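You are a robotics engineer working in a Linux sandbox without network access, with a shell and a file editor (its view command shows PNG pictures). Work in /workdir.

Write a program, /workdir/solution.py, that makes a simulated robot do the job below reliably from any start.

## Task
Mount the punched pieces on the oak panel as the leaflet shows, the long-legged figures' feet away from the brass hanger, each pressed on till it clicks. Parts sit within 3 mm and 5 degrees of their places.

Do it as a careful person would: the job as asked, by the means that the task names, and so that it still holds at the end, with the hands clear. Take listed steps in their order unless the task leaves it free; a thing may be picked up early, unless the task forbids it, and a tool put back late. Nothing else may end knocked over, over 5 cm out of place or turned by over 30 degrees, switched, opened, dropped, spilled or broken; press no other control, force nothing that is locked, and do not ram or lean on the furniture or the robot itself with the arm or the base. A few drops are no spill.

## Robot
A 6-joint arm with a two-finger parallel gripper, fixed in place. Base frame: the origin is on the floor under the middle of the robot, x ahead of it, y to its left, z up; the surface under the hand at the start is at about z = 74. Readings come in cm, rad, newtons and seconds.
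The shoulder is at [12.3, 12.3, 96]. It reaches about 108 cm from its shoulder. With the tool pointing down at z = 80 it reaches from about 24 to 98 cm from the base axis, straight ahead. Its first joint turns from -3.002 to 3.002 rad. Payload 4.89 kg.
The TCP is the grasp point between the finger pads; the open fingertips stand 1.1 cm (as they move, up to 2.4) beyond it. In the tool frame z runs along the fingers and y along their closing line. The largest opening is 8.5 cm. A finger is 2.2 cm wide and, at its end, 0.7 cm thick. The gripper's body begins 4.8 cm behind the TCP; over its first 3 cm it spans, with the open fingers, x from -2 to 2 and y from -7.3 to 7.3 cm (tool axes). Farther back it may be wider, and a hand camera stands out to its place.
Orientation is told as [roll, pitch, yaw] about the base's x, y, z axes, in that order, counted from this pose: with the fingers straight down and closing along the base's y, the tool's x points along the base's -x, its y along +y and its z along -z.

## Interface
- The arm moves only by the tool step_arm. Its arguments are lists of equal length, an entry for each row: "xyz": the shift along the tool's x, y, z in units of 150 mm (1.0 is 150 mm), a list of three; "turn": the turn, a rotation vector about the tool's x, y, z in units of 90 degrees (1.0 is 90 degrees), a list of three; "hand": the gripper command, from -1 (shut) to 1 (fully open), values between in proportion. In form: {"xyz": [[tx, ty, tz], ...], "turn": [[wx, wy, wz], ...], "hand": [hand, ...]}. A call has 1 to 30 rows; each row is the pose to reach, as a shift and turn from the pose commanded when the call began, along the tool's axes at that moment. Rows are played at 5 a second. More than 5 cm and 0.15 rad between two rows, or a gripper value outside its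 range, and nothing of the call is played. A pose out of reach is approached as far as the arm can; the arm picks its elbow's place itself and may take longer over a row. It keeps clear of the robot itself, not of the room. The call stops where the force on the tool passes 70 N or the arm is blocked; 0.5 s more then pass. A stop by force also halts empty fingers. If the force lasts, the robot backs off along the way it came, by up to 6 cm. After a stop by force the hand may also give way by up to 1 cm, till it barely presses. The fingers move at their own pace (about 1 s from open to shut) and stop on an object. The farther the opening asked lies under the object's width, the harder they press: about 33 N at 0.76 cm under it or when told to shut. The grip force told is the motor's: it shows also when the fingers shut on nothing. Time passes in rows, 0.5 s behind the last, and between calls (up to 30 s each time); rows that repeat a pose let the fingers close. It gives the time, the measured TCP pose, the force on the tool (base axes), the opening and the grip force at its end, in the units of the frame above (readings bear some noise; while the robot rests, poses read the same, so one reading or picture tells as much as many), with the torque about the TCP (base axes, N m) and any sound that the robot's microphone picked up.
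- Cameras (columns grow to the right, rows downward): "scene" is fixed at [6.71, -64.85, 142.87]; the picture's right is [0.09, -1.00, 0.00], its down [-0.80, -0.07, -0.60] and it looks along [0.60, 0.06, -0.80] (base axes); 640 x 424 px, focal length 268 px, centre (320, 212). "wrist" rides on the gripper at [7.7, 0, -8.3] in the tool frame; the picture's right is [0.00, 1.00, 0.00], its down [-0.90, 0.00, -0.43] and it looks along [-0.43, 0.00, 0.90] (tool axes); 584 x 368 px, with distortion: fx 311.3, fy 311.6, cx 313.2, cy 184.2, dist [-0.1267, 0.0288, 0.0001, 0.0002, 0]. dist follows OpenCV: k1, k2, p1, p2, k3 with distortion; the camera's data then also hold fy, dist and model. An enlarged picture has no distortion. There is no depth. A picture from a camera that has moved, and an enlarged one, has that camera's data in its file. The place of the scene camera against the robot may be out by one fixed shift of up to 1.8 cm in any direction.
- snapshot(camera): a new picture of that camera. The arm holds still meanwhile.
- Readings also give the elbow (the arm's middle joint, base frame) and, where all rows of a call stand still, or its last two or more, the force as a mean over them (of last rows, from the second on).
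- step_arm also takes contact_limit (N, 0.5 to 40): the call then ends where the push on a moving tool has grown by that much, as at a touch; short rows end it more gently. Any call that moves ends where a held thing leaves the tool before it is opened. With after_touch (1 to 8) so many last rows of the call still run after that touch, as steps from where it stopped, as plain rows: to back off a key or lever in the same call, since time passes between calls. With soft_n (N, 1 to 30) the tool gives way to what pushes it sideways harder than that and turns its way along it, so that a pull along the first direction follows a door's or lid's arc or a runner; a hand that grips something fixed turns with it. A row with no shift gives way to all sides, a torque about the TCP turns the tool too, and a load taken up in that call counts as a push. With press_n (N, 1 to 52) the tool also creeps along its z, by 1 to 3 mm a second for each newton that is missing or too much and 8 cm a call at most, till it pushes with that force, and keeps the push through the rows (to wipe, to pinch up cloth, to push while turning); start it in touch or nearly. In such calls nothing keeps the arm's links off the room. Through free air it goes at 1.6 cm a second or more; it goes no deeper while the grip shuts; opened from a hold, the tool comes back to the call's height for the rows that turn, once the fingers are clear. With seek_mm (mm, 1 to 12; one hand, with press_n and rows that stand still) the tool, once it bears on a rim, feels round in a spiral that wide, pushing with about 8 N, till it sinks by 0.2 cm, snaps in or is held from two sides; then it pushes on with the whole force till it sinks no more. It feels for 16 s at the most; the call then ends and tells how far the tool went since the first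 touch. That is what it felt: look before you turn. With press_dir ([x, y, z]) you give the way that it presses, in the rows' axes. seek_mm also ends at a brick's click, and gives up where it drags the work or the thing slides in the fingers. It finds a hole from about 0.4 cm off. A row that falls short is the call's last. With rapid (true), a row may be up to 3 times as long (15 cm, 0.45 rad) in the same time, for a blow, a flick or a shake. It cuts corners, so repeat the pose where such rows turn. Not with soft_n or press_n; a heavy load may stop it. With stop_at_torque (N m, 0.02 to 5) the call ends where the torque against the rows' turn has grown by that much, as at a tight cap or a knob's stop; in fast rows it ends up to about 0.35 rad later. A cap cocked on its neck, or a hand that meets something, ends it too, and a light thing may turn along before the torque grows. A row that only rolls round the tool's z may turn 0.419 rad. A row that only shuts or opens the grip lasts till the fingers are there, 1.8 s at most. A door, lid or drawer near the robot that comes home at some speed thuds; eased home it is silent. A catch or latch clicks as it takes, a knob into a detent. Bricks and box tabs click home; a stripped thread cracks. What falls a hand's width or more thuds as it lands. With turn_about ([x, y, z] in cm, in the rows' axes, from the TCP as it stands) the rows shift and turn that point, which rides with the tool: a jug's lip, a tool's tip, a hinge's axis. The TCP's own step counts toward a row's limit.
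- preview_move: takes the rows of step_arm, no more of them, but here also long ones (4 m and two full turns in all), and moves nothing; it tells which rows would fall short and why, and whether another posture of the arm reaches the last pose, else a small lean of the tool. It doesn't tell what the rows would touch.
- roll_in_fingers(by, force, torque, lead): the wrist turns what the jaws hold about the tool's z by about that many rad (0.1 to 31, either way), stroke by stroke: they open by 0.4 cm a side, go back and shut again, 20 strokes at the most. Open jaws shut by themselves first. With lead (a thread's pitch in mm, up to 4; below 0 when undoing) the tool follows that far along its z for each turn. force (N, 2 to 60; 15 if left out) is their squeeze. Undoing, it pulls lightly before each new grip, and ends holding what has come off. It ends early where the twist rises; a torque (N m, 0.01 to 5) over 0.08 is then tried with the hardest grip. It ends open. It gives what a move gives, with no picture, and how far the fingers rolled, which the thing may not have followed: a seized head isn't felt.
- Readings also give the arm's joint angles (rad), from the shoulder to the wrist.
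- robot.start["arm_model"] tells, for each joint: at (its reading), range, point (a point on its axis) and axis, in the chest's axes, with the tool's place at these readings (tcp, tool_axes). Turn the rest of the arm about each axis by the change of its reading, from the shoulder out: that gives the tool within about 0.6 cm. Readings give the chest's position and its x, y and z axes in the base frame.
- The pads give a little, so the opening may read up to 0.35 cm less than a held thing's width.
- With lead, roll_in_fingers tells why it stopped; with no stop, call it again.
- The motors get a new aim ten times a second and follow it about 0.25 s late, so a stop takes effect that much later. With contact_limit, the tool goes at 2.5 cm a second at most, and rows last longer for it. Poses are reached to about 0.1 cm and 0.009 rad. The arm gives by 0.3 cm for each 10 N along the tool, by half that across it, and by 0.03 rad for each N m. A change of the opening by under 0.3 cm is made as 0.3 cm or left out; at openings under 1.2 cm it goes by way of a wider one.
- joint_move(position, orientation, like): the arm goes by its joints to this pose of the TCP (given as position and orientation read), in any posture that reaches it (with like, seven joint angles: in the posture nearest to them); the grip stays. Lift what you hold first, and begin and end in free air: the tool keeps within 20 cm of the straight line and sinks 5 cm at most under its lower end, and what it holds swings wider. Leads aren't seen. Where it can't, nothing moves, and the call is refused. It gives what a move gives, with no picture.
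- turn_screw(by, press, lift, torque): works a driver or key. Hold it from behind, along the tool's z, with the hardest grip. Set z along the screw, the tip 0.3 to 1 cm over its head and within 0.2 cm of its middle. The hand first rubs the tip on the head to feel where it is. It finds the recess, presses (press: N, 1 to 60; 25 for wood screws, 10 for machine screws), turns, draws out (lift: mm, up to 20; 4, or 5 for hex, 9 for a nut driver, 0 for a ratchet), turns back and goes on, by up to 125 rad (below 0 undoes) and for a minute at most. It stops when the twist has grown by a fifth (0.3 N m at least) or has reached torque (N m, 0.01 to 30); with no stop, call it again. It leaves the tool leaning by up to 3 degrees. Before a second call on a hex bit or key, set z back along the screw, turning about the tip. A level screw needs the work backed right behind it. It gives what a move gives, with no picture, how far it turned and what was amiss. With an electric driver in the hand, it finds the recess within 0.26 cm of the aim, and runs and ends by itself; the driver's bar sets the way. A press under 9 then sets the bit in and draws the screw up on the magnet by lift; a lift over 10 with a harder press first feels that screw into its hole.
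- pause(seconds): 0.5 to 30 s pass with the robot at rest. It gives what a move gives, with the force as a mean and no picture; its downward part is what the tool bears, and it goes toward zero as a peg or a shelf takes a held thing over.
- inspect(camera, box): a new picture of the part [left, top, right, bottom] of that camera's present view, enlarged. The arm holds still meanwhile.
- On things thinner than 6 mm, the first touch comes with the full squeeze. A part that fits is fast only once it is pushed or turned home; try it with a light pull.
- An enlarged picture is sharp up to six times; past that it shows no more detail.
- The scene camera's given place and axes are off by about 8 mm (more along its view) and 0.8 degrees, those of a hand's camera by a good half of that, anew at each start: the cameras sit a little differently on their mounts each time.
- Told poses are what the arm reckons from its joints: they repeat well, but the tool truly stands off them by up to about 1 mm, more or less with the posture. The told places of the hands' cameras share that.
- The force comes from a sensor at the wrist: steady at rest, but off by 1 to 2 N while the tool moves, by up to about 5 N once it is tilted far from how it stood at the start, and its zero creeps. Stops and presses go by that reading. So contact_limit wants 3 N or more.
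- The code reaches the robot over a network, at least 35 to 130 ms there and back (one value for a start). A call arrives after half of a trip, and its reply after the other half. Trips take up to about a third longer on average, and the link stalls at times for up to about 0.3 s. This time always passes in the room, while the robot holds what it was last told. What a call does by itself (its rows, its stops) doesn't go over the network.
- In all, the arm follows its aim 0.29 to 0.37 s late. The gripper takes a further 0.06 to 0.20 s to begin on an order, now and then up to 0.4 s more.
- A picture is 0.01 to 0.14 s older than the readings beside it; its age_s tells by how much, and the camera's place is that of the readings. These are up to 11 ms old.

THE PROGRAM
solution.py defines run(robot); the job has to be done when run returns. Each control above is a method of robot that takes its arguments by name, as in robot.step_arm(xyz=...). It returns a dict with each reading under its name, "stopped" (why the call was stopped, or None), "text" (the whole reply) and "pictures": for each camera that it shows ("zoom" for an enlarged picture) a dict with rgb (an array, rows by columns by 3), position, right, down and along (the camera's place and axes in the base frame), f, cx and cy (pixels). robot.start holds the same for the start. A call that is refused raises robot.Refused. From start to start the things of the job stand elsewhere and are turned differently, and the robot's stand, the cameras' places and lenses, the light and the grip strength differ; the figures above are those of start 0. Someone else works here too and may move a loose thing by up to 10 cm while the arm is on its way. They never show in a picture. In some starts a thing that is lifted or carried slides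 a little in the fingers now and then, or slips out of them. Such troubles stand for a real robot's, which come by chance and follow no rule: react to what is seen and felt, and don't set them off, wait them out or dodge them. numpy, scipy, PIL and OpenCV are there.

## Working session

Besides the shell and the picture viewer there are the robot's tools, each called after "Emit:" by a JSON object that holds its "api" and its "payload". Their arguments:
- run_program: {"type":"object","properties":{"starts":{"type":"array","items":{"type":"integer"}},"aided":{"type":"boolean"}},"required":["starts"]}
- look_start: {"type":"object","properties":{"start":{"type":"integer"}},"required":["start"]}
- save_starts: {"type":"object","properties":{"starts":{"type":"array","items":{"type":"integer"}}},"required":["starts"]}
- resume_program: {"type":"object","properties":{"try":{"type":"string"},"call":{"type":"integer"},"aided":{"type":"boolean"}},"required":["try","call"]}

Start 0 reads:
clock: 0.0
position: [60.98, -13.3, 102.18]
orientation: [0.0, 0.002, 0.0]
wrist_force: [0.0, 0.0, 0.0]
torque: [0.0, 0.0, 0.0]
finger_gap: 8.51
finger_force: 0.1
joint angles: [-0.476, 0.176, 0.0, 1.689, 1.866, 1.571, -0.476]
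elbow: [12.99, -2.79, 137.81]
chest position: [0.0, 0.0, 95.99]
chest axes: [[1.0, 0.0, 0.0], [0.0, 1.0, 0.0], [0.0, 0.0, 1.0]]
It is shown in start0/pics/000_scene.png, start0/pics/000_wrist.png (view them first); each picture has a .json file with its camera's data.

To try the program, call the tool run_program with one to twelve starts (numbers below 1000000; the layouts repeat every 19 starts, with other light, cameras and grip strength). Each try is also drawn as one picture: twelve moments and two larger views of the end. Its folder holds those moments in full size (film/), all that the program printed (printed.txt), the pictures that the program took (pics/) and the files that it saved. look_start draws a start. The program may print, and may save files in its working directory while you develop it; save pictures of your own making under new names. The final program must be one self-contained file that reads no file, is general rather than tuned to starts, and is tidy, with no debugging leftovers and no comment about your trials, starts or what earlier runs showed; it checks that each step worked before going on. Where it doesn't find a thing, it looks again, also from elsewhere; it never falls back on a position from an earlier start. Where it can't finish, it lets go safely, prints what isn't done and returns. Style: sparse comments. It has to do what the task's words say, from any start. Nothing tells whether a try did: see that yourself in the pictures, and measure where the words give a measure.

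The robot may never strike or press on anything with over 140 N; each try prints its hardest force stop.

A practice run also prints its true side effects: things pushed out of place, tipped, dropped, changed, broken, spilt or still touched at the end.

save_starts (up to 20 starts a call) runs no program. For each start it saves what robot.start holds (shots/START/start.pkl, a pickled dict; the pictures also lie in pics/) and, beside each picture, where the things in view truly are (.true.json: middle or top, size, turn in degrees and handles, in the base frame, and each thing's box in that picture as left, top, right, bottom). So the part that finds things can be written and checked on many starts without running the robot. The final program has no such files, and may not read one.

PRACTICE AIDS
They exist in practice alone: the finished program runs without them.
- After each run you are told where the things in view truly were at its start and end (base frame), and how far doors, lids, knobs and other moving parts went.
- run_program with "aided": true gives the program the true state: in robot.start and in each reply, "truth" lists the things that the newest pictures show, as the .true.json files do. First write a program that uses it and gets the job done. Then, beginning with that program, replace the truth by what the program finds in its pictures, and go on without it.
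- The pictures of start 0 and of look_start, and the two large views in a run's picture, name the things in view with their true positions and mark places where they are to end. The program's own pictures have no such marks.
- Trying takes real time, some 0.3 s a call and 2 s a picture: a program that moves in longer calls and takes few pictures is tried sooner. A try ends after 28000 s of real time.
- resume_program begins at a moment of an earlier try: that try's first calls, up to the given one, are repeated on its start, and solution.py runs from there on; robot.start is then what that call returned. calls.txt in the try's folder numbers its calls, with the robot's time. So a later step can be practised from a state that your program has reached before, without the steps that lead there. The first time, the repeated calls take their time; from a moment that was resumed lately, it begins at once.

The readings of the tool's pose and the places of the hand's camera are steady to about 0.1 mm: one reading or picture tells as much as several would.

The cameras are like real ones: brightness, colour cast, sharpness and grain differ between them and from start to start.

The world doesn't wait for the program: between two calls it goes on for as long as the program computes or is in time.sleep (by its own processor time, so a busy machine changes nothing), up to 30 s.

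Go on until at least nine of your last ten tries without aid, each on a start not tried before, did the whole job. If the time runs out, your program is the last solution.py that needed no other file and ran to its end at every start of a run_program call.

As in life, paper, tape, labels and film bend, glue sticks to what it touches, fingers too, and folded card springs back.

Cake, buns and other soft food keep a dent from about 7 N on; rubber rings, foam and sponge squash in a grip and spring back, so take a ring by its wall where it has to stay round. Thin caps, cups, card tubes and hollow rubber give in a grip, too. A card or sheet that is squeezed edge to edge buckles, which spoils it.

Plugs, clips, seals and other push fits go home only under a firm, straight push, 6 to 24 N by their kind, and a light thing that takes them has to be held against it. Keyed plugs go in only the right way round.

```bash
cd /workdir; ls -laR . | head -50; cat start0/pics/*.json
```

```text
.:
total 16
drwxr-xr-x  4 agent agent 4096 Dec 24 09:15 .
drwxr-xr-x 22 root  root  4096 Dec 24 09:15 ..
drwxr-xr-x  2 agent agent 4096 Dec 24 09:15 pics
drwxr-xr-x  3 agent agent 4096 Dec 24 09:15 start0

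./pics:
total 8
drwxr-xr-x 2 agent agent 4096 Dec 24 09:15 .
drwxr-xr-x 4 agent agent 4096 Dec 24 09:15 ..

./start0:
total 12
drwxr-xr-x 3 agent agent 4096 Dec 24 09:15 .
drwxr-xr-x 4 agent agent 4096 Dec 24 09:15 ..
drwxr-xr-x 2 agent agent 4096 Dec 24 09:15 pics

./start0/pics:
total 704
drwxr-xr-x 2 agent agent   4096 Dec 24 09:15 .
drwxr-xr-x 3 agent agent   4096 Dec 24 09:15 ..
-rw-r--r-- 1 agent agent    194 Jan  1  1970 000_scene.json
-rw-r--r-- 1 agent agent 384319 Jan  1  1970 000_scene.png
-rw-r--r-- 1 agent agent    270 Jan  1  1970 000_wrist.json
-rw-r--r-- 1 agent agent 319035 Jan  1  1970 000_wrist.png
{"position": [6.71, -64.85, 142.87], "right": [0.0916, -0.9958, 0.0], "down": [-0.7963, -0.0732, -0.6005], "along": [0.598, 0.055, -0.7996], "f": 268.5, "cx": 320.0, "cy": 212.0, "age_s": 0.028}{"position": [53.21, -13.44, 110.54], "right": [-0.0005, 1.0, 0.0004], "down": [0.903, 0.0003, 0.4295], "along": [0.4295, 0.0006, -0.903], "f": 311.3, "cx": 313.2, "cy": 184.2, "fy": 311.6, "dist": [-0.1267, 0.0288, 0.0001, 0.0002, 0], "model": "radial", "age_s": 0.041}
```

View /workdir/start0/pics/000_scene.png

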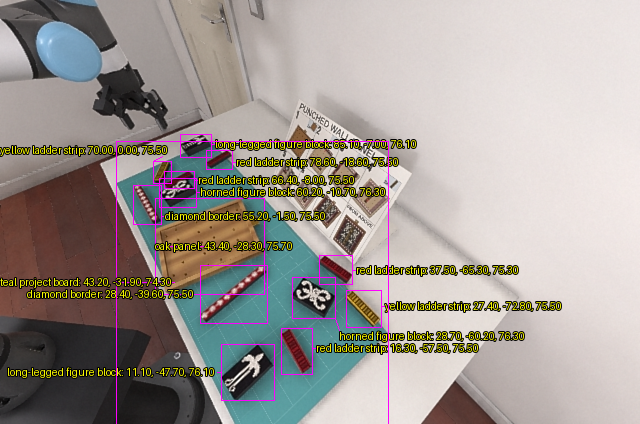

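View /workdir/start0/pics/000_wrist.png

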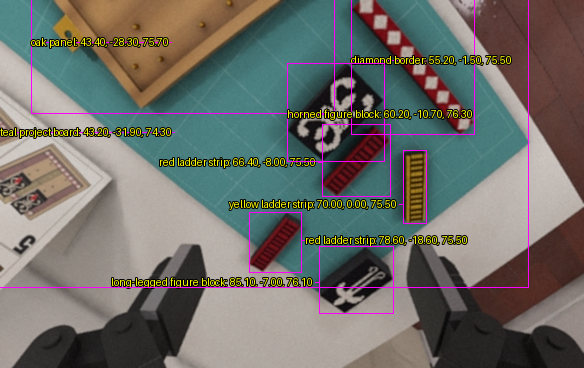

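Emit:
{"api": "save_starts", "payload": {"starts": [0,1,2,3,4,5,6,7,8,9,10,11,12,13,14,15,16,17,18]}}

```text
shots/0: start.pkl, pics/000_scene.true.json, pics/000_wrist.true.json
shots/1: start.pkl, pics/000_scene.true.json, pics/000_wrist.true.json
shots/2: start.pkl, pics/000_scene.true.json, pics/000_wrist.true.json
shots/3: start.pkl, pics/000_scene.true.json, pics/000_wrist.true.json
shots/4: start.pkl, pics/000_scene.true.json, pics/000_wrist.true.json
shots/5: start.pkl, pics/000_scene.true.json, pics/000_wrist.true.json
shots/6: start.pkl, pics/000_scene.true.json, pics/000_wrist.true.json
shots/7: start.pkl, pics/000_scene.true.json, pics/000_wrist.true.json
shots/8: start.pkl, pics/000_scene.true.json, pics/000_wrist.true.json
shots/9: start.pkl, pics/000_scene.true.json, pics/000_wrist.true.json
shots/10: start.pkl, pics/000_scene.true.json, pics/000_wrist.true.json
shots/11: start.pkl, pics/000_scene.true.json, pics/000_wrist.true.json
shots/12: start.pkl, pics/000_scene.true.json, pics/000_wrist.true.json
shots/13: start.pkl, pics/000_scene.true.json, pics/000_wrist.true.json
shots/14: start.pkl, pics/000_scene.true.json, pics/000_wrist.true.json
shots/15: start.pkl, pics/000_scene.true.json, pics/000_wrist.true.json
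shots/16: start.pkl, pics/000_scene.true.json, pics/000_wrist.true.json
shots/17: start.pkl, pics/000_scene.true.json, pics/000_wrist.true.json
shots/18: start.pkl, pics/000_scene.true.json, pics/000_wrist.true.json
```

```bash
cd /workdir; ls -R shots | head -30; cat shots/0/pics/*scene*.true.json; nproc; free -g; python3 -c "import cv2,scipy,numpy;print(cv2.__version__,scipy.__version__,numpy.__version__)"; python3 --version
```

```text
shots:
0
1
10
11
12
13
14
15
16
17
18
2
3
4
5
6
7
8
9

shots/0:
pics
start.pkl

shots/0/pics:
000_scene.json
000_scene.png
000_scene.true.json
000_wrist.json
{"time_s": 0.0, "things": [{"name": "oak panel", "centre": [43.4, -28.3, 75.7], "size": [21.8, 29.1, 2.3], "yaw": -148.0, "tilt": 0, "foot_top_z": [74.6, 76.9], "box": [155, 198, 264, 294]}, {"name": "diamond border", "centre": [55.2, -1.5, 75.5], "size": [18.8, 2.2, 1.8], "yaw": -135.0, "tilt": 0, "foot_top_z": [74.6, 76.4], "box": [133, 185, 161, 224]}, {"name": "diamond border", "centre": [28.4, -39.6, 75.5], "size": [18.8, 2.2, 1.8], "yaw": 140.0, "tilt": 0, "foot_top_z": [74.6, 76.4], "box": [200, 265, 267, 323]}, {"name": "red ladder strip", "centre": [66.4, -8.0, 75.5], "size": [2.5, 9.5, 1.8], "yaw": 50.0, "tilt": 0, "foot_top_z": [74.6, 76.4], "box": [164, 171, 194, 188]}, {"name": "red ladder strip", "centre": [78.6, -18.6, 75.5], "size": [2.5, 9.5, 1.8], "yaw": 53.0, "tilt": 0, "foot_top_z": [74.6, 76.4], "box": [206, 150, 232, 169]}, {"name": "red ladder strip", "centre": [16.3, -57.5, 75.5], "size": [2.5, 9.5, 1.8], "yaw": -50.0, "tilt": 0, "foot_top_z": [74.6, 76.4], "box": [281, 328, 312, 374]}, {"name": "red ladder strip", "centre": [37.5, -65.3, 75.3], "size": [2.5, 9.5, 1.8], "yaw": -32.0, "tilt": 11, "foot_top_z": [74.0, 76.6], "box": [319, 255, 352, 284]}, {"name":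 "yellow ladder strip", "centre": [70.0, 0.0, 75.5], "size": [2.5, 9.5, 1.8], "yaw": 97.0, "tilt": 0, "foot_top_z": [74.6, 76.4], "box": [153, 161, 171, 183]}, {"name": "yellow ladder strip", "centre": [27.4, -72.8, 75.5], "size": [2.5, 9.5, 1.8], "yaw": 137.0, "tilt": 0, "foot_top_z": [74.6, 76.4], "box": [346, 290, 381, 327]}, {"name": "horned figure block", "centre": [60.2, -10.7, 76.3], "size": [5.4, 9.5, 3.4], "yaw": -133.0, "tilt": 0, "foot_top_z": [74.6, 78.0], "box": [159, 178, 196, 207]}, {"name": "horned figure block", "centre": [28.7, -60.2, 76.3], "size": [5.4, 9.5, 3.4], "yaw": 154.0, "tilt": 0, "foot_top_z": [74.6, 78.0], "box": [292, 277, 335, 318]}, {"name": "long-legged figure block", "centre": [85.1, -7.0, 76.1], "size": [5.4, 9.5, 3.0], "yaw": -134.0, "tilt": 0, "foot_top_z": [74.6, 77.6], "box": [180, 134, 211, 157]}, {"name": "long-legged figure block", "centre": [11.1, -47.7, 76.1], "size": [5.4, 9.5, 3.0], "yaw": -132.0, "tilt": 0, "foot_top_z": [74.6, 77.6], "box": [221, 344, 274, 400]}, {"name": "teal project board", "centre": [43.2, -31.9, 74.3], "size": [96.0, 37.0, 0.6], "yaw": -135.0, "tilt": 0, "foot_top_z": [74.0, 74.6], "box": [116, 141, 388, 424]}]}2
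               total        used        free      shared  buff/cache   available
Mem:               3           0           3           0           0           3
Swap:              0           0           0
4.12.0 1.16.1 2.3.5
Python 3.13.15
```

```bash
cd /workdir; cat > dump.py <<'E'
import pickle,json,numpy as np
for s in range(19):
    d=pickle.load(open(f'shots/{s}/start.pkl','rb'))
    if s==0:
        for k,v in d.items():
            if k!='pictures': print(k,v)
        for k,v in d['pictures'].items(): print(k,{a:b for a,b in v.items() if a!='rgb'})
    print('=====',s,d['position'],d['orientation'],d['pictures']['scene']['position'],d['pictures']['scene']['along'],d['pictures']['scene']['f'], {a:b for a,b in d['pictures']['wrist'].items() if a in('f','cx','cy','dist','position')})
    t=json.load(open(f'shots/{s}/pics/000_scene.true.json'))
    for x in t['things']:
        print('  ',x['name'],x['centre'],x['size'],x['yaw'],x['tilt'],x['foot_top_z'])
E
python3 dump.py | head -150
```

```text
stopped None
text clock: 0.0
position: [60.98, -13.3, 102.18]
orientation: [0.0, 0.002, 0.0]
wrist_force: [0.0, 0.0, 0.0]
torque: [0.0, 0.0, 0.0]
finger_gap: 8.51
finger_force: 0.1
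joint angles: [-0.476, 0.176, 0.0, 1.689, 1.866, 1.571, -0.476]
elbow: [12.99, -2.79, 137.81]
chest position: [0.0, 0.0, 95.99]
chest axes: [[1.0, 0.0, 0.0], [0.0, 1.0, 0.0], [0.0, 0.0, 1.0]]
clock 0.0
position [60.98, -13.3, 102.18]
orientation [0.0, 0.002, 0.0]
wrist_force [0.0, 0.0, 0.0]
torque [0.0, 0.0, 0.0]
finger_gap 8.51
finger_force 0.1
joint angles [-0.476, 0.176, 0.0, 1.689, 1.866, 1.571, -0.476]
elbow [12.99, -2.79, 137.81]
chest position [0.0, 0.0, 95.99]
chest axes [[1.0, 0.0, 0.0], [0.0, 1.0, 0.0], [0.0, 0.0, 1.0]]
arm_model {'at': [-0.47613, 0.17698, 0.0, 1.68983, 1.86523, 1.5708, -0.47613], 'range': [[-2.96706, 2.96706], [-1.65806, 1.95477], [0.0, 0.0], [0.03491, 2.86234], [-1.15192, 4.76475], [-2.96706, 2.96706], [-3.05433, 3.05433]], 'point': [[6.0, 0.0, 0.0], [12.33, 12.26, 0.0], [12.33, 12.26, 0.0], [12.97, -2.81, 41.84], [46.3, -20.0, 30.4], [52.12, -8.71, 30.4], [60.99, -13.29, 20.38]], 'axis': [[0.0, 0.0, 1.0], [0.4584, 0.8887, 0.0], [0.0, 0.0, 0.0], [0.4584, 0.8887, 0.0], [-0.4584, -0.8887, 0.0], [-0.8887, 0.4584, 0.0016], [-0.0014, 0.0007, -1.0]], 'slides': [False, False, False, False, False, False, False], 'tcp': [60.97, -13.28, 6.18], 'tool_axes': [[-1.0, 0.0001, 0.0014], [0.0001, 1.0, 0.0007], [-0.0014, 0.0007, -1.0]]}
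scene {'position': array([  6.71, -64.85, 142.87]), 'right': array([ 0.0916, -0.9958,  0.    ]), 'down': array([-0.7963, -0.0732, -0.6005]), 'along': array([ 0.598 ,  0.055 , -0.7996]), 'f': 268.5, 'cx': 320.0, 'cy': 212.0, 'age_s': 0.028}
wrist {'position': array([ 53.21, -13.44, 110.54]), 'right': array([-5.e-04,  1.e+00,  4.e-04]), 'down': array([9.030e-01, 3.000e-04, 4.295e-01]), 'along': array([ 4.295e-01,  6.000e-04, -9.030e-01]), 'f': 311.3, 'cx': 313.2, 'cy': 184.2, 'fy': 311.6, 'dist': array([-1.267e-01,  2.880e-02,  1.000e-04,  2.000e-04,  0.000e+00]), 'model': 'radial', 'age_s': 0.041}
===== 0 [60.98, -13.3, 102.18] [0.0, 0.002, 0.0] [  6.71 -64.85 142.87] [ 0.598   0.055  -0.7996] 268.5 {'position': array([ 53.21, -13.44, 110.54]), 'f': 311.3, 'cx': 313.2, 'cy': 184.2, 'dist': array([-1.267e-01,  2.880e-02,  1.000e-04,  2.000e-04,  0.000e+00])}
   oak panel [43.4, -28.3, 75.7] [21.8, 29.1, 2.3] -148.0 0 [74.6, 76.9]
   diamond border [55.2, -1.5, 75.5] [18.8, 2.2, 1.8] -135.0 0 [74.6, 76.4]
   diamond border [28.4, -39.6, 75.5] [18.8, 2.2, 1.8] 140.0 0 [74.6, 76.4]
   red ladder strip [66.4, -8.0, 75.5] [2.5, 9.5, 1.8] 50.0 0 [74.6, 76.4]
   red ladder strip [78.6, -18.6, 75.5] [2.5, 9.5, 1.8] 53.0 0 [74.6, 76.4]
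   red ladder strip [16.3, -57.5, 75.5] [2.5, 9.5, 1.8] -50.0 0 [74.6, 76.4]
   red ladder strip [37.5, -65.3, 75.3] [2.5, 9.5, 1.8] -32.0 11 [74.0, 76.6]
   yellow ladder strip [70.0, 0.0, 75.5] [2.5, 9.5, 1.8] 97.0 0 [74.6, 76.4]
   yellow ladder strip [27.4, -72.8, 75.5] [2.5, 9.5, 1.8] 137.0 0 [74.6, 76.4]
   horned figure block [60.2, -10.7, 76.3] [5.4, 9.5, 3.4] -133.0 0 [74.6, 78.0]
   horned figure block [28.7, -60.2, 76.3] [5.4, 9.5, 3.4] 154.0 0 [74.6, 78.0]
   long-legged figure block [85.1, -7.0, 76.1] [5.4, 9.5, 3.0] -134.0 0 [74.6, 77.6]
   long-legged figure block [11.1, -47.7, 76.1] [5.4, 9.5, 3.0] -132.0 0 [74.6, 77.6]
   teal project board [43.2, -31.9, 74.3] [96.0, 37.0, 0.6] -135.0 0 [74.0, 74.6]
===== 1 [41.55, -33.39, 106.42] [0.002, 0.0, 0.0] [  5.75 -63.46 126.88] [ 0.2657  0.5385 -0.7996] 218.4 {'position': array([ 34.04, -33.33, 114.79]), 'f': 311.3, 'cx': 313.2, 'cy': 184.2, 'dist': array([-1.267e-01,  2.880e-02,  1.000e-04,  2.000e-04,  0.000e+00])}
   oak panel [47.4, -23.5, 75.7] [21.8, 29.1, 2.3] -135.0 0 [74.6, 76.9]
   diamond border [58.8, 2.8, 75.5] [18.8, 2.2, 1.8] 106.0 0 [74.6, 76.4]
   diamond border [25.6, -18.5, 75.5] [18.8, 2.2, 1.8] 42.0 0 [74.6, 76.4]
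   red ladder strip [56.7, -7.4, 75.5] [2.5, 9.5, 1.8] -135.0 0 [74.6, 76.4]
   red ladder strip [64.4, 15.0, 75.5] [2.5, 9.5, 1.8] 126.0 0 [74.6, 76.4]
   red ladder strip [19.7, -44.1, 75.5] [2.5, 9.5, 1.8] -20.0 0 [74.6, 76.4]
   red ladder strip [34.9, -34.4, 75.5] [2.5, 9.5, 1.8] -128.0 0 [74.6, 76.4]
   yellow ladder strip [69.4, 5.4, 75.5] [2.5, 9.5, 1.8] -139.0 0 [74.6, 76.4]
   yellow ladder strip [27.7, -36.4, 75.5] [2.5, 9.5, 1.8] 40.0 0 [74.6, 76.4]
   horned figure block [83.9, 7.1, 76.3] [5.4, 9.5, 3.4] 82.0 0 [74.6, 78.0]
   horned figure block [24.9, -63.8, 76.3] [5.4, 9.5, 3.4] 14.0 0 [74.6, 78.0]
   long-legged figure block [73.8, -7.5, 76.1] [5.4, 9.5, 3.0] 104.0 0 [74.6, 77.6]
   long-legged figure block [35.2, -45.9, 76.1] [5.4, 9.5, 3.0] 21.0 0 [74.6, 77.6]
   teal project board [46.2, -22.3, 74.3] [96.0, 37.0, 0.6] -135.0 0 [74.0, 74.6]
   panel leaflet [67.5, -47.8, 87.3] [42.0, 19.3, 26.5] -138.0 0 [74.0, 100.5]
===== 2 [54.04, 14.62, 109.01] [0.0, 0.002, -0.002] [  7.22 -49.86 127.38] [ 0.7801  0.05   -0.6236] 226.0 {'position': array([ 46.18,  14.75, 117.37]), 'f': 311.3, 'cx': 313.2, 'cy': 184.2, 'dist': array([-1.267e-01,  2.880e-02,  1.000e-04,  2.000e-04,  0.000e+00])}
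   oak panel [60.4, -19.3, 75.7] [21.8, 29.1, 2.3] 36.0 0 [74.6, 76.9]
   diamond border [68.9, 11.5, 75.5] [18.8, 2.2, 1.8] -135.0 0 [74.6, 76.4]
   diamond border [34.7, -26.5, 75.5] [18.8, 2.2, 1.8] -66.0 0 [74.6, 76.4]
   red ladder strip [67.6, -4.0, 75.5] [2.5, 9.5, 1.8] -135.0 0 [74.6, 76.4]
   red ladder strip [89.9, 2.8, 75.5] [2.5, 9.5, 1.8] -56.0 0 [74.6, 76.4]
   red ladder strip [22.5, -46.5, 75.5] [2.5, 9.5, 1.8] -14.0 0 [74.6, 76.4]
   red ladder strip [51.8, -39.1, 75.5] [2.5, 9.5, 1.8] -135.0 0 [74.6, 76.4]
   yellow ladder strip [85.0, 14.3, 75.5] [2.5, 9.5, 1.8] 59.0 0 [74.6, 76.4]
   yellow ladder strip [35.4, -48.2, 75.5] [2.5, 9.5, 1.8] -172.0 0 [74.6, 76.4]
   horned figure block [78.2, 6.1, 76.3] [5.4, 9.5, 3.4] -17.0 0 [74.6, 78.0]
   horned figure block [46.7, -54.0, 76.3] [5.4, 9.5, 3.4] -94.0 0 [74.6, 78.0]
   long-legged figure block [80.8, -11.4, 76.1] [5.4, 9.5, 3.0] -133.0 0 [74.6, 77.6]
   long-legged figure block [36.4, -61.8, 76.1] [5.4, 9.5, 3.0] 45.0 0 [74.6, 77.6]
===== 3 [58.29, -24.71, 107.29] [0.0, 0.0, 0.0] [ 39.71 -64.31 126.41] [-0.1048  0.2449 -0.9639] 214.5 {'position': array([ 50.71, -24.87, 115.67]), 'f': 311.3, 'cx': 313.2, 'cy': 184.2, 'dist': array([-1.267e-01,  2.880e-02,  1.000e-04,  2.000e-04,  0.000e+00])}
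   oak panel [47.9, -36.6, 75.7] [21.8, 29.1, 2.3] -135.0 0 [74.6, 76.9]
   diamond border [67.1, -4.6, 75.5] [18.8, 2.2, 1.8] -58.0 0 [74.6, 76.4]
   diamond border [18.7, -45.1, 75.5] [18.8, 2.2, 1.8] -119.0 0 [74.6, 76.4]
   red ladder strip [66.0, -33.5, 75.5] [2.5, 9.5, 1.8] -121.0 0 [74.6, 76.4]
   red ladder strip [86.4, -23.0, 75.4] [2.5, 9.5, 1.8] 164.0 8 [74.0, 76.8]
   red ladder strip [45.1, -59.1, 75.5] [2.5, 9.5, 1.8] -44.0 0 [74.6, 76.4]
   red ladder strip [38.3, -51.9, 75.5] [2.5, 9.5, 1.8] -18.0 0 [74.6, 76.4]
   yellow ladder strip [74.5, -2.0, 75.5] [2.5, 9.5, 1.8] -152.0 0 [74.6, 76.4]
   yellow ladder strip [23.5, -68.8, 75.5] [2.5, 9.5, 1.8] 157.0 0 [74.6, 76.4]
   horned figure block [62.4, -16.3, 76.3] [5.4, 9.5, 3.4] 38.0 0 [74.6, 78.0]
   horned figure block [34.7, -62.3, 76.3] [5.4, 9.5, 3.4] 45.0 0 [74.6, 78.0]
   long-legged figure block [71.1, -25.9, 76.1] [5.4, 9.5, 3.0] 42.0 0 [74.6, 77.6]
   long-legged figure block [10.0, -61.9, 76.1] [5.4, 9.5, 3.0] -80.0 0 [74.6, 77.6]
   teal project board [46.7, -35.4, 74.3] [96.0, 37.0, 0.6] -135.0 0 [74.0, 74.6]
===== 4 [39.4, -20.26, 101.43] [0.0, 0.0, 0.0] [ 39.89 -63.35 126.83] [-0.0371  0.5784 -0.8149] 244.3 {'position': array([ 31.62, -20.36, 109.78]), 'f': 311.3, 'cx': 313.2, 'cy': 184.2, 'dist': array([-1.267e-01,  2.880e-02,  1.000e-04,  2.000e-04,  0.000e+00])}
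   oak panel [47.4, -14.0, 75.7] [21.8, 29.1, 2.3] 59.0 0 [74.6, 76.9]
   diamond border [60.0, 14.1, 75.5] [18.8, 2.2, 1.8] -128.0 0 [74.6, 76.4]
   diamond border [26.9, -54.0, 75.5] [18.8, 2.2, 1.8] -134.0 0 [74.6, 76.4]
   red ladder strip [65.9, 1.7, 75.5] [2.5, 9.5, 1.8] -179.0 0 [74.6, 76.4]
   red ladder strip [89.3, -6.1, 75.4] [2.5, 9.5, 1.8] -146.0 6 [74.0, 76.8]
   red ladder strip [21.3, -25.0, 75.5] [2.5, 9.5, 1.8] 128.0 0 [74.6, 76.4]
   red ladder strip [35.9, -34.9, 75.5] [2.5, 9.5, 1.8] 60.0 0 [74.6, 76.4]
   yellow ladder strip [76.1, 10.9, 75.5] [2.5, 9.5, 1.8] -145.0 0 [74.6, 76.4]
   yellow ladder strip [15.4, -53.9, 75.5] [2.5, 9.5, 1.8] -148.0 0 [74.6, 76.4]
   horned figure block [75.5, -7.2, 76.3] [5.4, 9.5, 3.4] 47.0 0 [74.6, 78.0]
   horned figure block [37.5, -56.5, 76.3] [5.4, 9.5, 3.4] -110.0 0 [74.6, 78.0]
   long-legged figure block [86.8, 5.9, 76.1] [5.4, 9.5, 3.0] 150.0 0 [74.6, 77.6]
   long-legged figure block [21.6, -45.4, 76.1] [5.4, 9.5, 3.0] 28.0 0 [74.6, 77.6]
   teal project board [46.7, -21.3, 74.3] [96.0, 37.0, 0.6] -135.0 0 [74.0, 74.6]
===== 5 [35.86, -38.91, 99.94] [-0.002, 0.0, 0.002] [ 39.53 -64.35 126.42] [-0.1647  0.2276 -0.9597] 214.5 {'position': array([ 28.35, -38.88, 108.29]), 'f': 311.3, 'cx': 313.2, 'cy': 184.2, 'dist': array([-1.267e-01,  2.880e-02,  1.000e-04,  2.000e-04,  0.000e+00])}
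   oak panel [52.3, -32.2, 75.7] [21.8, 29.1, 2.3] -135.0 0 [74.6, 76.9]
   diamond border [63.0, -0.6, 75.5] [18.8, 2.2, 1.8] -135.0 0 [74.6, 76.4]
   diamond border [23.1, -37.3, 75.5] [18.8, 2.2, 1.8] 30.0 0 [74.6, 76.4]
   red ladder strip [39.2, -15.6, 75.3] [2.5, 9.5, 1.8] 136.0 18 [74.0, 76.5]
   red ladder strip [93.6, -11.6, 75.5] [2.5, 9.5, 1.8] 133.0 0 [74.6, 76.4]
   red ladder strip [31.3, -45.7, 75.5] [2.5, 9.5, 1.8] -34.0 0 [74.6, 76.4]
   red ladder strip [44.9, -49.8, 75.5] [2.5, 9.5, 1.8] 105.0 0 [74.6, 76.4]
   yellow ladder strip [75.8, -5.3, 75.5] [2.5, 9.5, 1.8] -139.0 0 [74.6, 76.4]
   yellow ladder strip [31.3, -71.9, 75.5] [2.5, 9.5, 1.8] 3.0 0 [74.6, 76.4]
   horned figure block [67.1, -10.9, 76.3] [5.4, 9.5, 3.4] 128.0 0 [74.6, 78.0]
   horned figure block [39.3, -58.0, 76.3] [5.4, 9.5, 3.4] 45.0 0 [74.6, 78.0]
   long-legged figure block [81.9, -17.4, 76.1] [5.4, 9.5, 3.0] 126.0 0 [74.6, 77.6]
   long-legged figure block [16.0, -53.4, 76.1] [5.4, 9.5, 3.0] 120.0 0 [74.6, 77.6]
   teal project board [51.1, -31.1, 74.3] [96.0, 37.0, 0.6] -135.0 0 [74.0, 74.6]
===== 6 [10.61, -57.72, 99.54] [0.0, 0.0, -0.002] [ 39.3  -49.51 142.43] [-0.2463  0.1725 -0.9537] 234.4 {'position': array([  2.97, -57.85, 107.87]), 'f': 311.3, 'cx': 313.2, 'cy': 184.2, 'dist': array([-1.267e-01,  2.880e-02,  1.000e-04,  2.000e-04,  0.000e+00])}
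   oak panel [47.9, -36.6, 75.7] [21.8, 29.1, 2.3] -135.0 0 [74.6, 76.9]
   diamond border [58.8, -5.0, 75.5] [18.8, 2.2, 1.8] -135.0 0 [74.6, 76.4]
   diamond border [12.0, -48.9, 75.5] [18.8, 2.2, 1.8] -158.0 0 [74.6, 76.4]
   red ladder strip [62.1, -29.2, 75.5] [2.5, 9.5, 1.8] -116.0 0 [74.6, 76.4]
   red ladder strip [89.8, -19.2, 75.4] [2.5, 9.5, 1.8] 152.0 12 [74.0, 76.8]
   red ladder strip [24.7, -77.4, 75.5] [2.5, 9.5, 1.8] 65.0 0 [74.6, 76.4]
   red ladder strip [34.7, -48.9, 75.5] [2.5, 9.5, 1.8] 173.0 0 [74.6, 76.4]
   yellow ladder strip [76.4, -2.3, 75.5] [2.5, 9.5, 1.8] -72.0 0 [74.6, 76.4]
   yellow ladder strip [26.6, -53.1, 75.5] [2.5, 9.5, 1.8] -145.0 0 [74.6, 76.4]
   horned figure block [63.7, -14.2, 76.3] [5.4, 9.5, 3.4] -133.0 0 [74.6, 78.0]
   horned figure block [39.2, -57.1, 76.3] [5.4, 9.5, 3.4] 120.0 0 [74.6, 78.0]
   long-legged figure block [74.6, -24.1, 76.1] [5.4, 9.5, 3.0] 0.0 0 [74.6, 77.6]
   long-legged figure block [15.3, -60.5, 76.1] [5.4, 9.5, 3.0] 145.0 0 [74.6, 77.6]
===== 7 [51.62, -12.07, 107.83] [0.0, -0.002, 0.0] [ 39.34 -48.44 126.86] [-0.2332  0.5472 -0.8039] 214.5 {'position': array([ 44.1 , -11.94, 116.21]), 'f': 311.3, 'cx': 313.2, 'cy': 184.2, 'dist': array([-1.267e-01,  2.880e-02,  1.000e-04,  2.000e-04,  0.000e+00])}
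   oak panel [58.3, -19.3, 75.7] [21.8, 29.1, 2.3] -135.0 0 [74.6, 76.9]
   diamond border [70.9, 7.7, 75.5] [18.8, 2.2, 1.8] -8.0 0 [74.6, 76.4]
   diamond border [38.4, -27.9, 75.5] [18.8, 2.2, 1.8] 115.0 0 [74.6, 76.4]
   red ladder strip [66.7, -1.9, 75.5] [2.5, 9.5, 1.8] 47.0 0 [74.6, 76.4]
   red ladder strip [101.6, 3.4, 75.5] [2.5, 9.5, 1.8] 37.0 0 [74.6, 76.4]
   red ladder strip [26.3, -32.5, 75.5] [2.5, 9.5, 1.8] 109.0 0 [74.6, 76.4]
   red ladder strip [54.4, -39.5, 75.5] [2.5, 9.5, 1.8] 6.0 0 [74.6, 76.4]
   yellow ladder strip [85.8, 12.7, 75.5] [2.5, 9.5, 1.8] 2.0 0 [74.6, 76.4]
   yellow ladder strip [19.8, -44.4, 75.5] [2.5, 9.5, 1.8] -94.0 0 [74.6, 76.4]
   horned figure block [77.1, -12.9, 76.3] [5.4, 9.5, 3.4] -173.0 0 [74.6, 78.0]
   horned figure block [45.2, -45.0, 76.3] [5.4, 9.5, 3.4] 45.0 0 [74.6, 78.0]
   long-legged figure block [85.7, -5.2, 76.1] [5.4, 9.5, 3.0] 132.0 0 [74.6, 77.6]
   long-legged figure block [38.7, -49.9, 76.1] [5.4, 9.5, 3.0] 40.0 0 [74.6, 77.6]
   teal project board [57.1, -18.1, 74.3] [96.0, 37.0, 0.6] -135.0 0 [74.0, 74.6]
===== 8 [60.61, 4.09, 108.93] [0.0, -0.002, -0.002] [  6.77 -49.13 143.1 ] [ 0.621   0.3071 -0.7212] 274.7 {'position': array([ 52.85,   4.23, 117.28]), 'f': 311.3, 'cx': 313.2, 'cy': 184.2, 'dist': array([-1.267e-01,  2.880e-02,  1.000e-04,  2.000e-04,  0.000e+00])}
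   oak panel [64.9, -34.1, 75.7] [21.8, 29.1, 2.3] -135.0 0 [74.6, 76.9]
   diamond border [86.9, 3.6, 75.5] [18.8, 2.2, 1.8] 103.0 0 [74.6, 76.4]
   diamond border [38.3, -37.9, 75.5] [18.8, 2.2, 1.8] -109.0 0 [74.6, 76.4]
   red ladder strip [67.1, -9.7, 75.5] [2.5, 9.5, 1.8] 130.0 0 [74.6, 76.4]Traceback (most recent call last):
  File "/workdir/dump.py", line 11, in <module>
    print('  ',x['name'],x['centre'],x['size'],x['yaw'],x['tilt'],x['foot_top_z'])
    ~~~~~^^^^^^^^^^^^^^^^^^^^^^^^^^^^^^^^^^^^^^^^^^^^^^^^^^^^^^^^^^^^^^^^^^^^^^^^^
BrokenPipeError: [Errno 32] Broken pipe
```

```bash
cd /workdir; python3 -c "
from PIL import Image
for k in range(2):
  W=Image.new('RGB',(640*3,424*3))
  for i in range(9):
    W.paste(Image.open(f'shots/{k*9+i+1}/pics/000_scene.png'),(640*(i%3),424*(i//3)))
  W.save(f'pics/m{k}.png')
"
```

```text
(no output)
```

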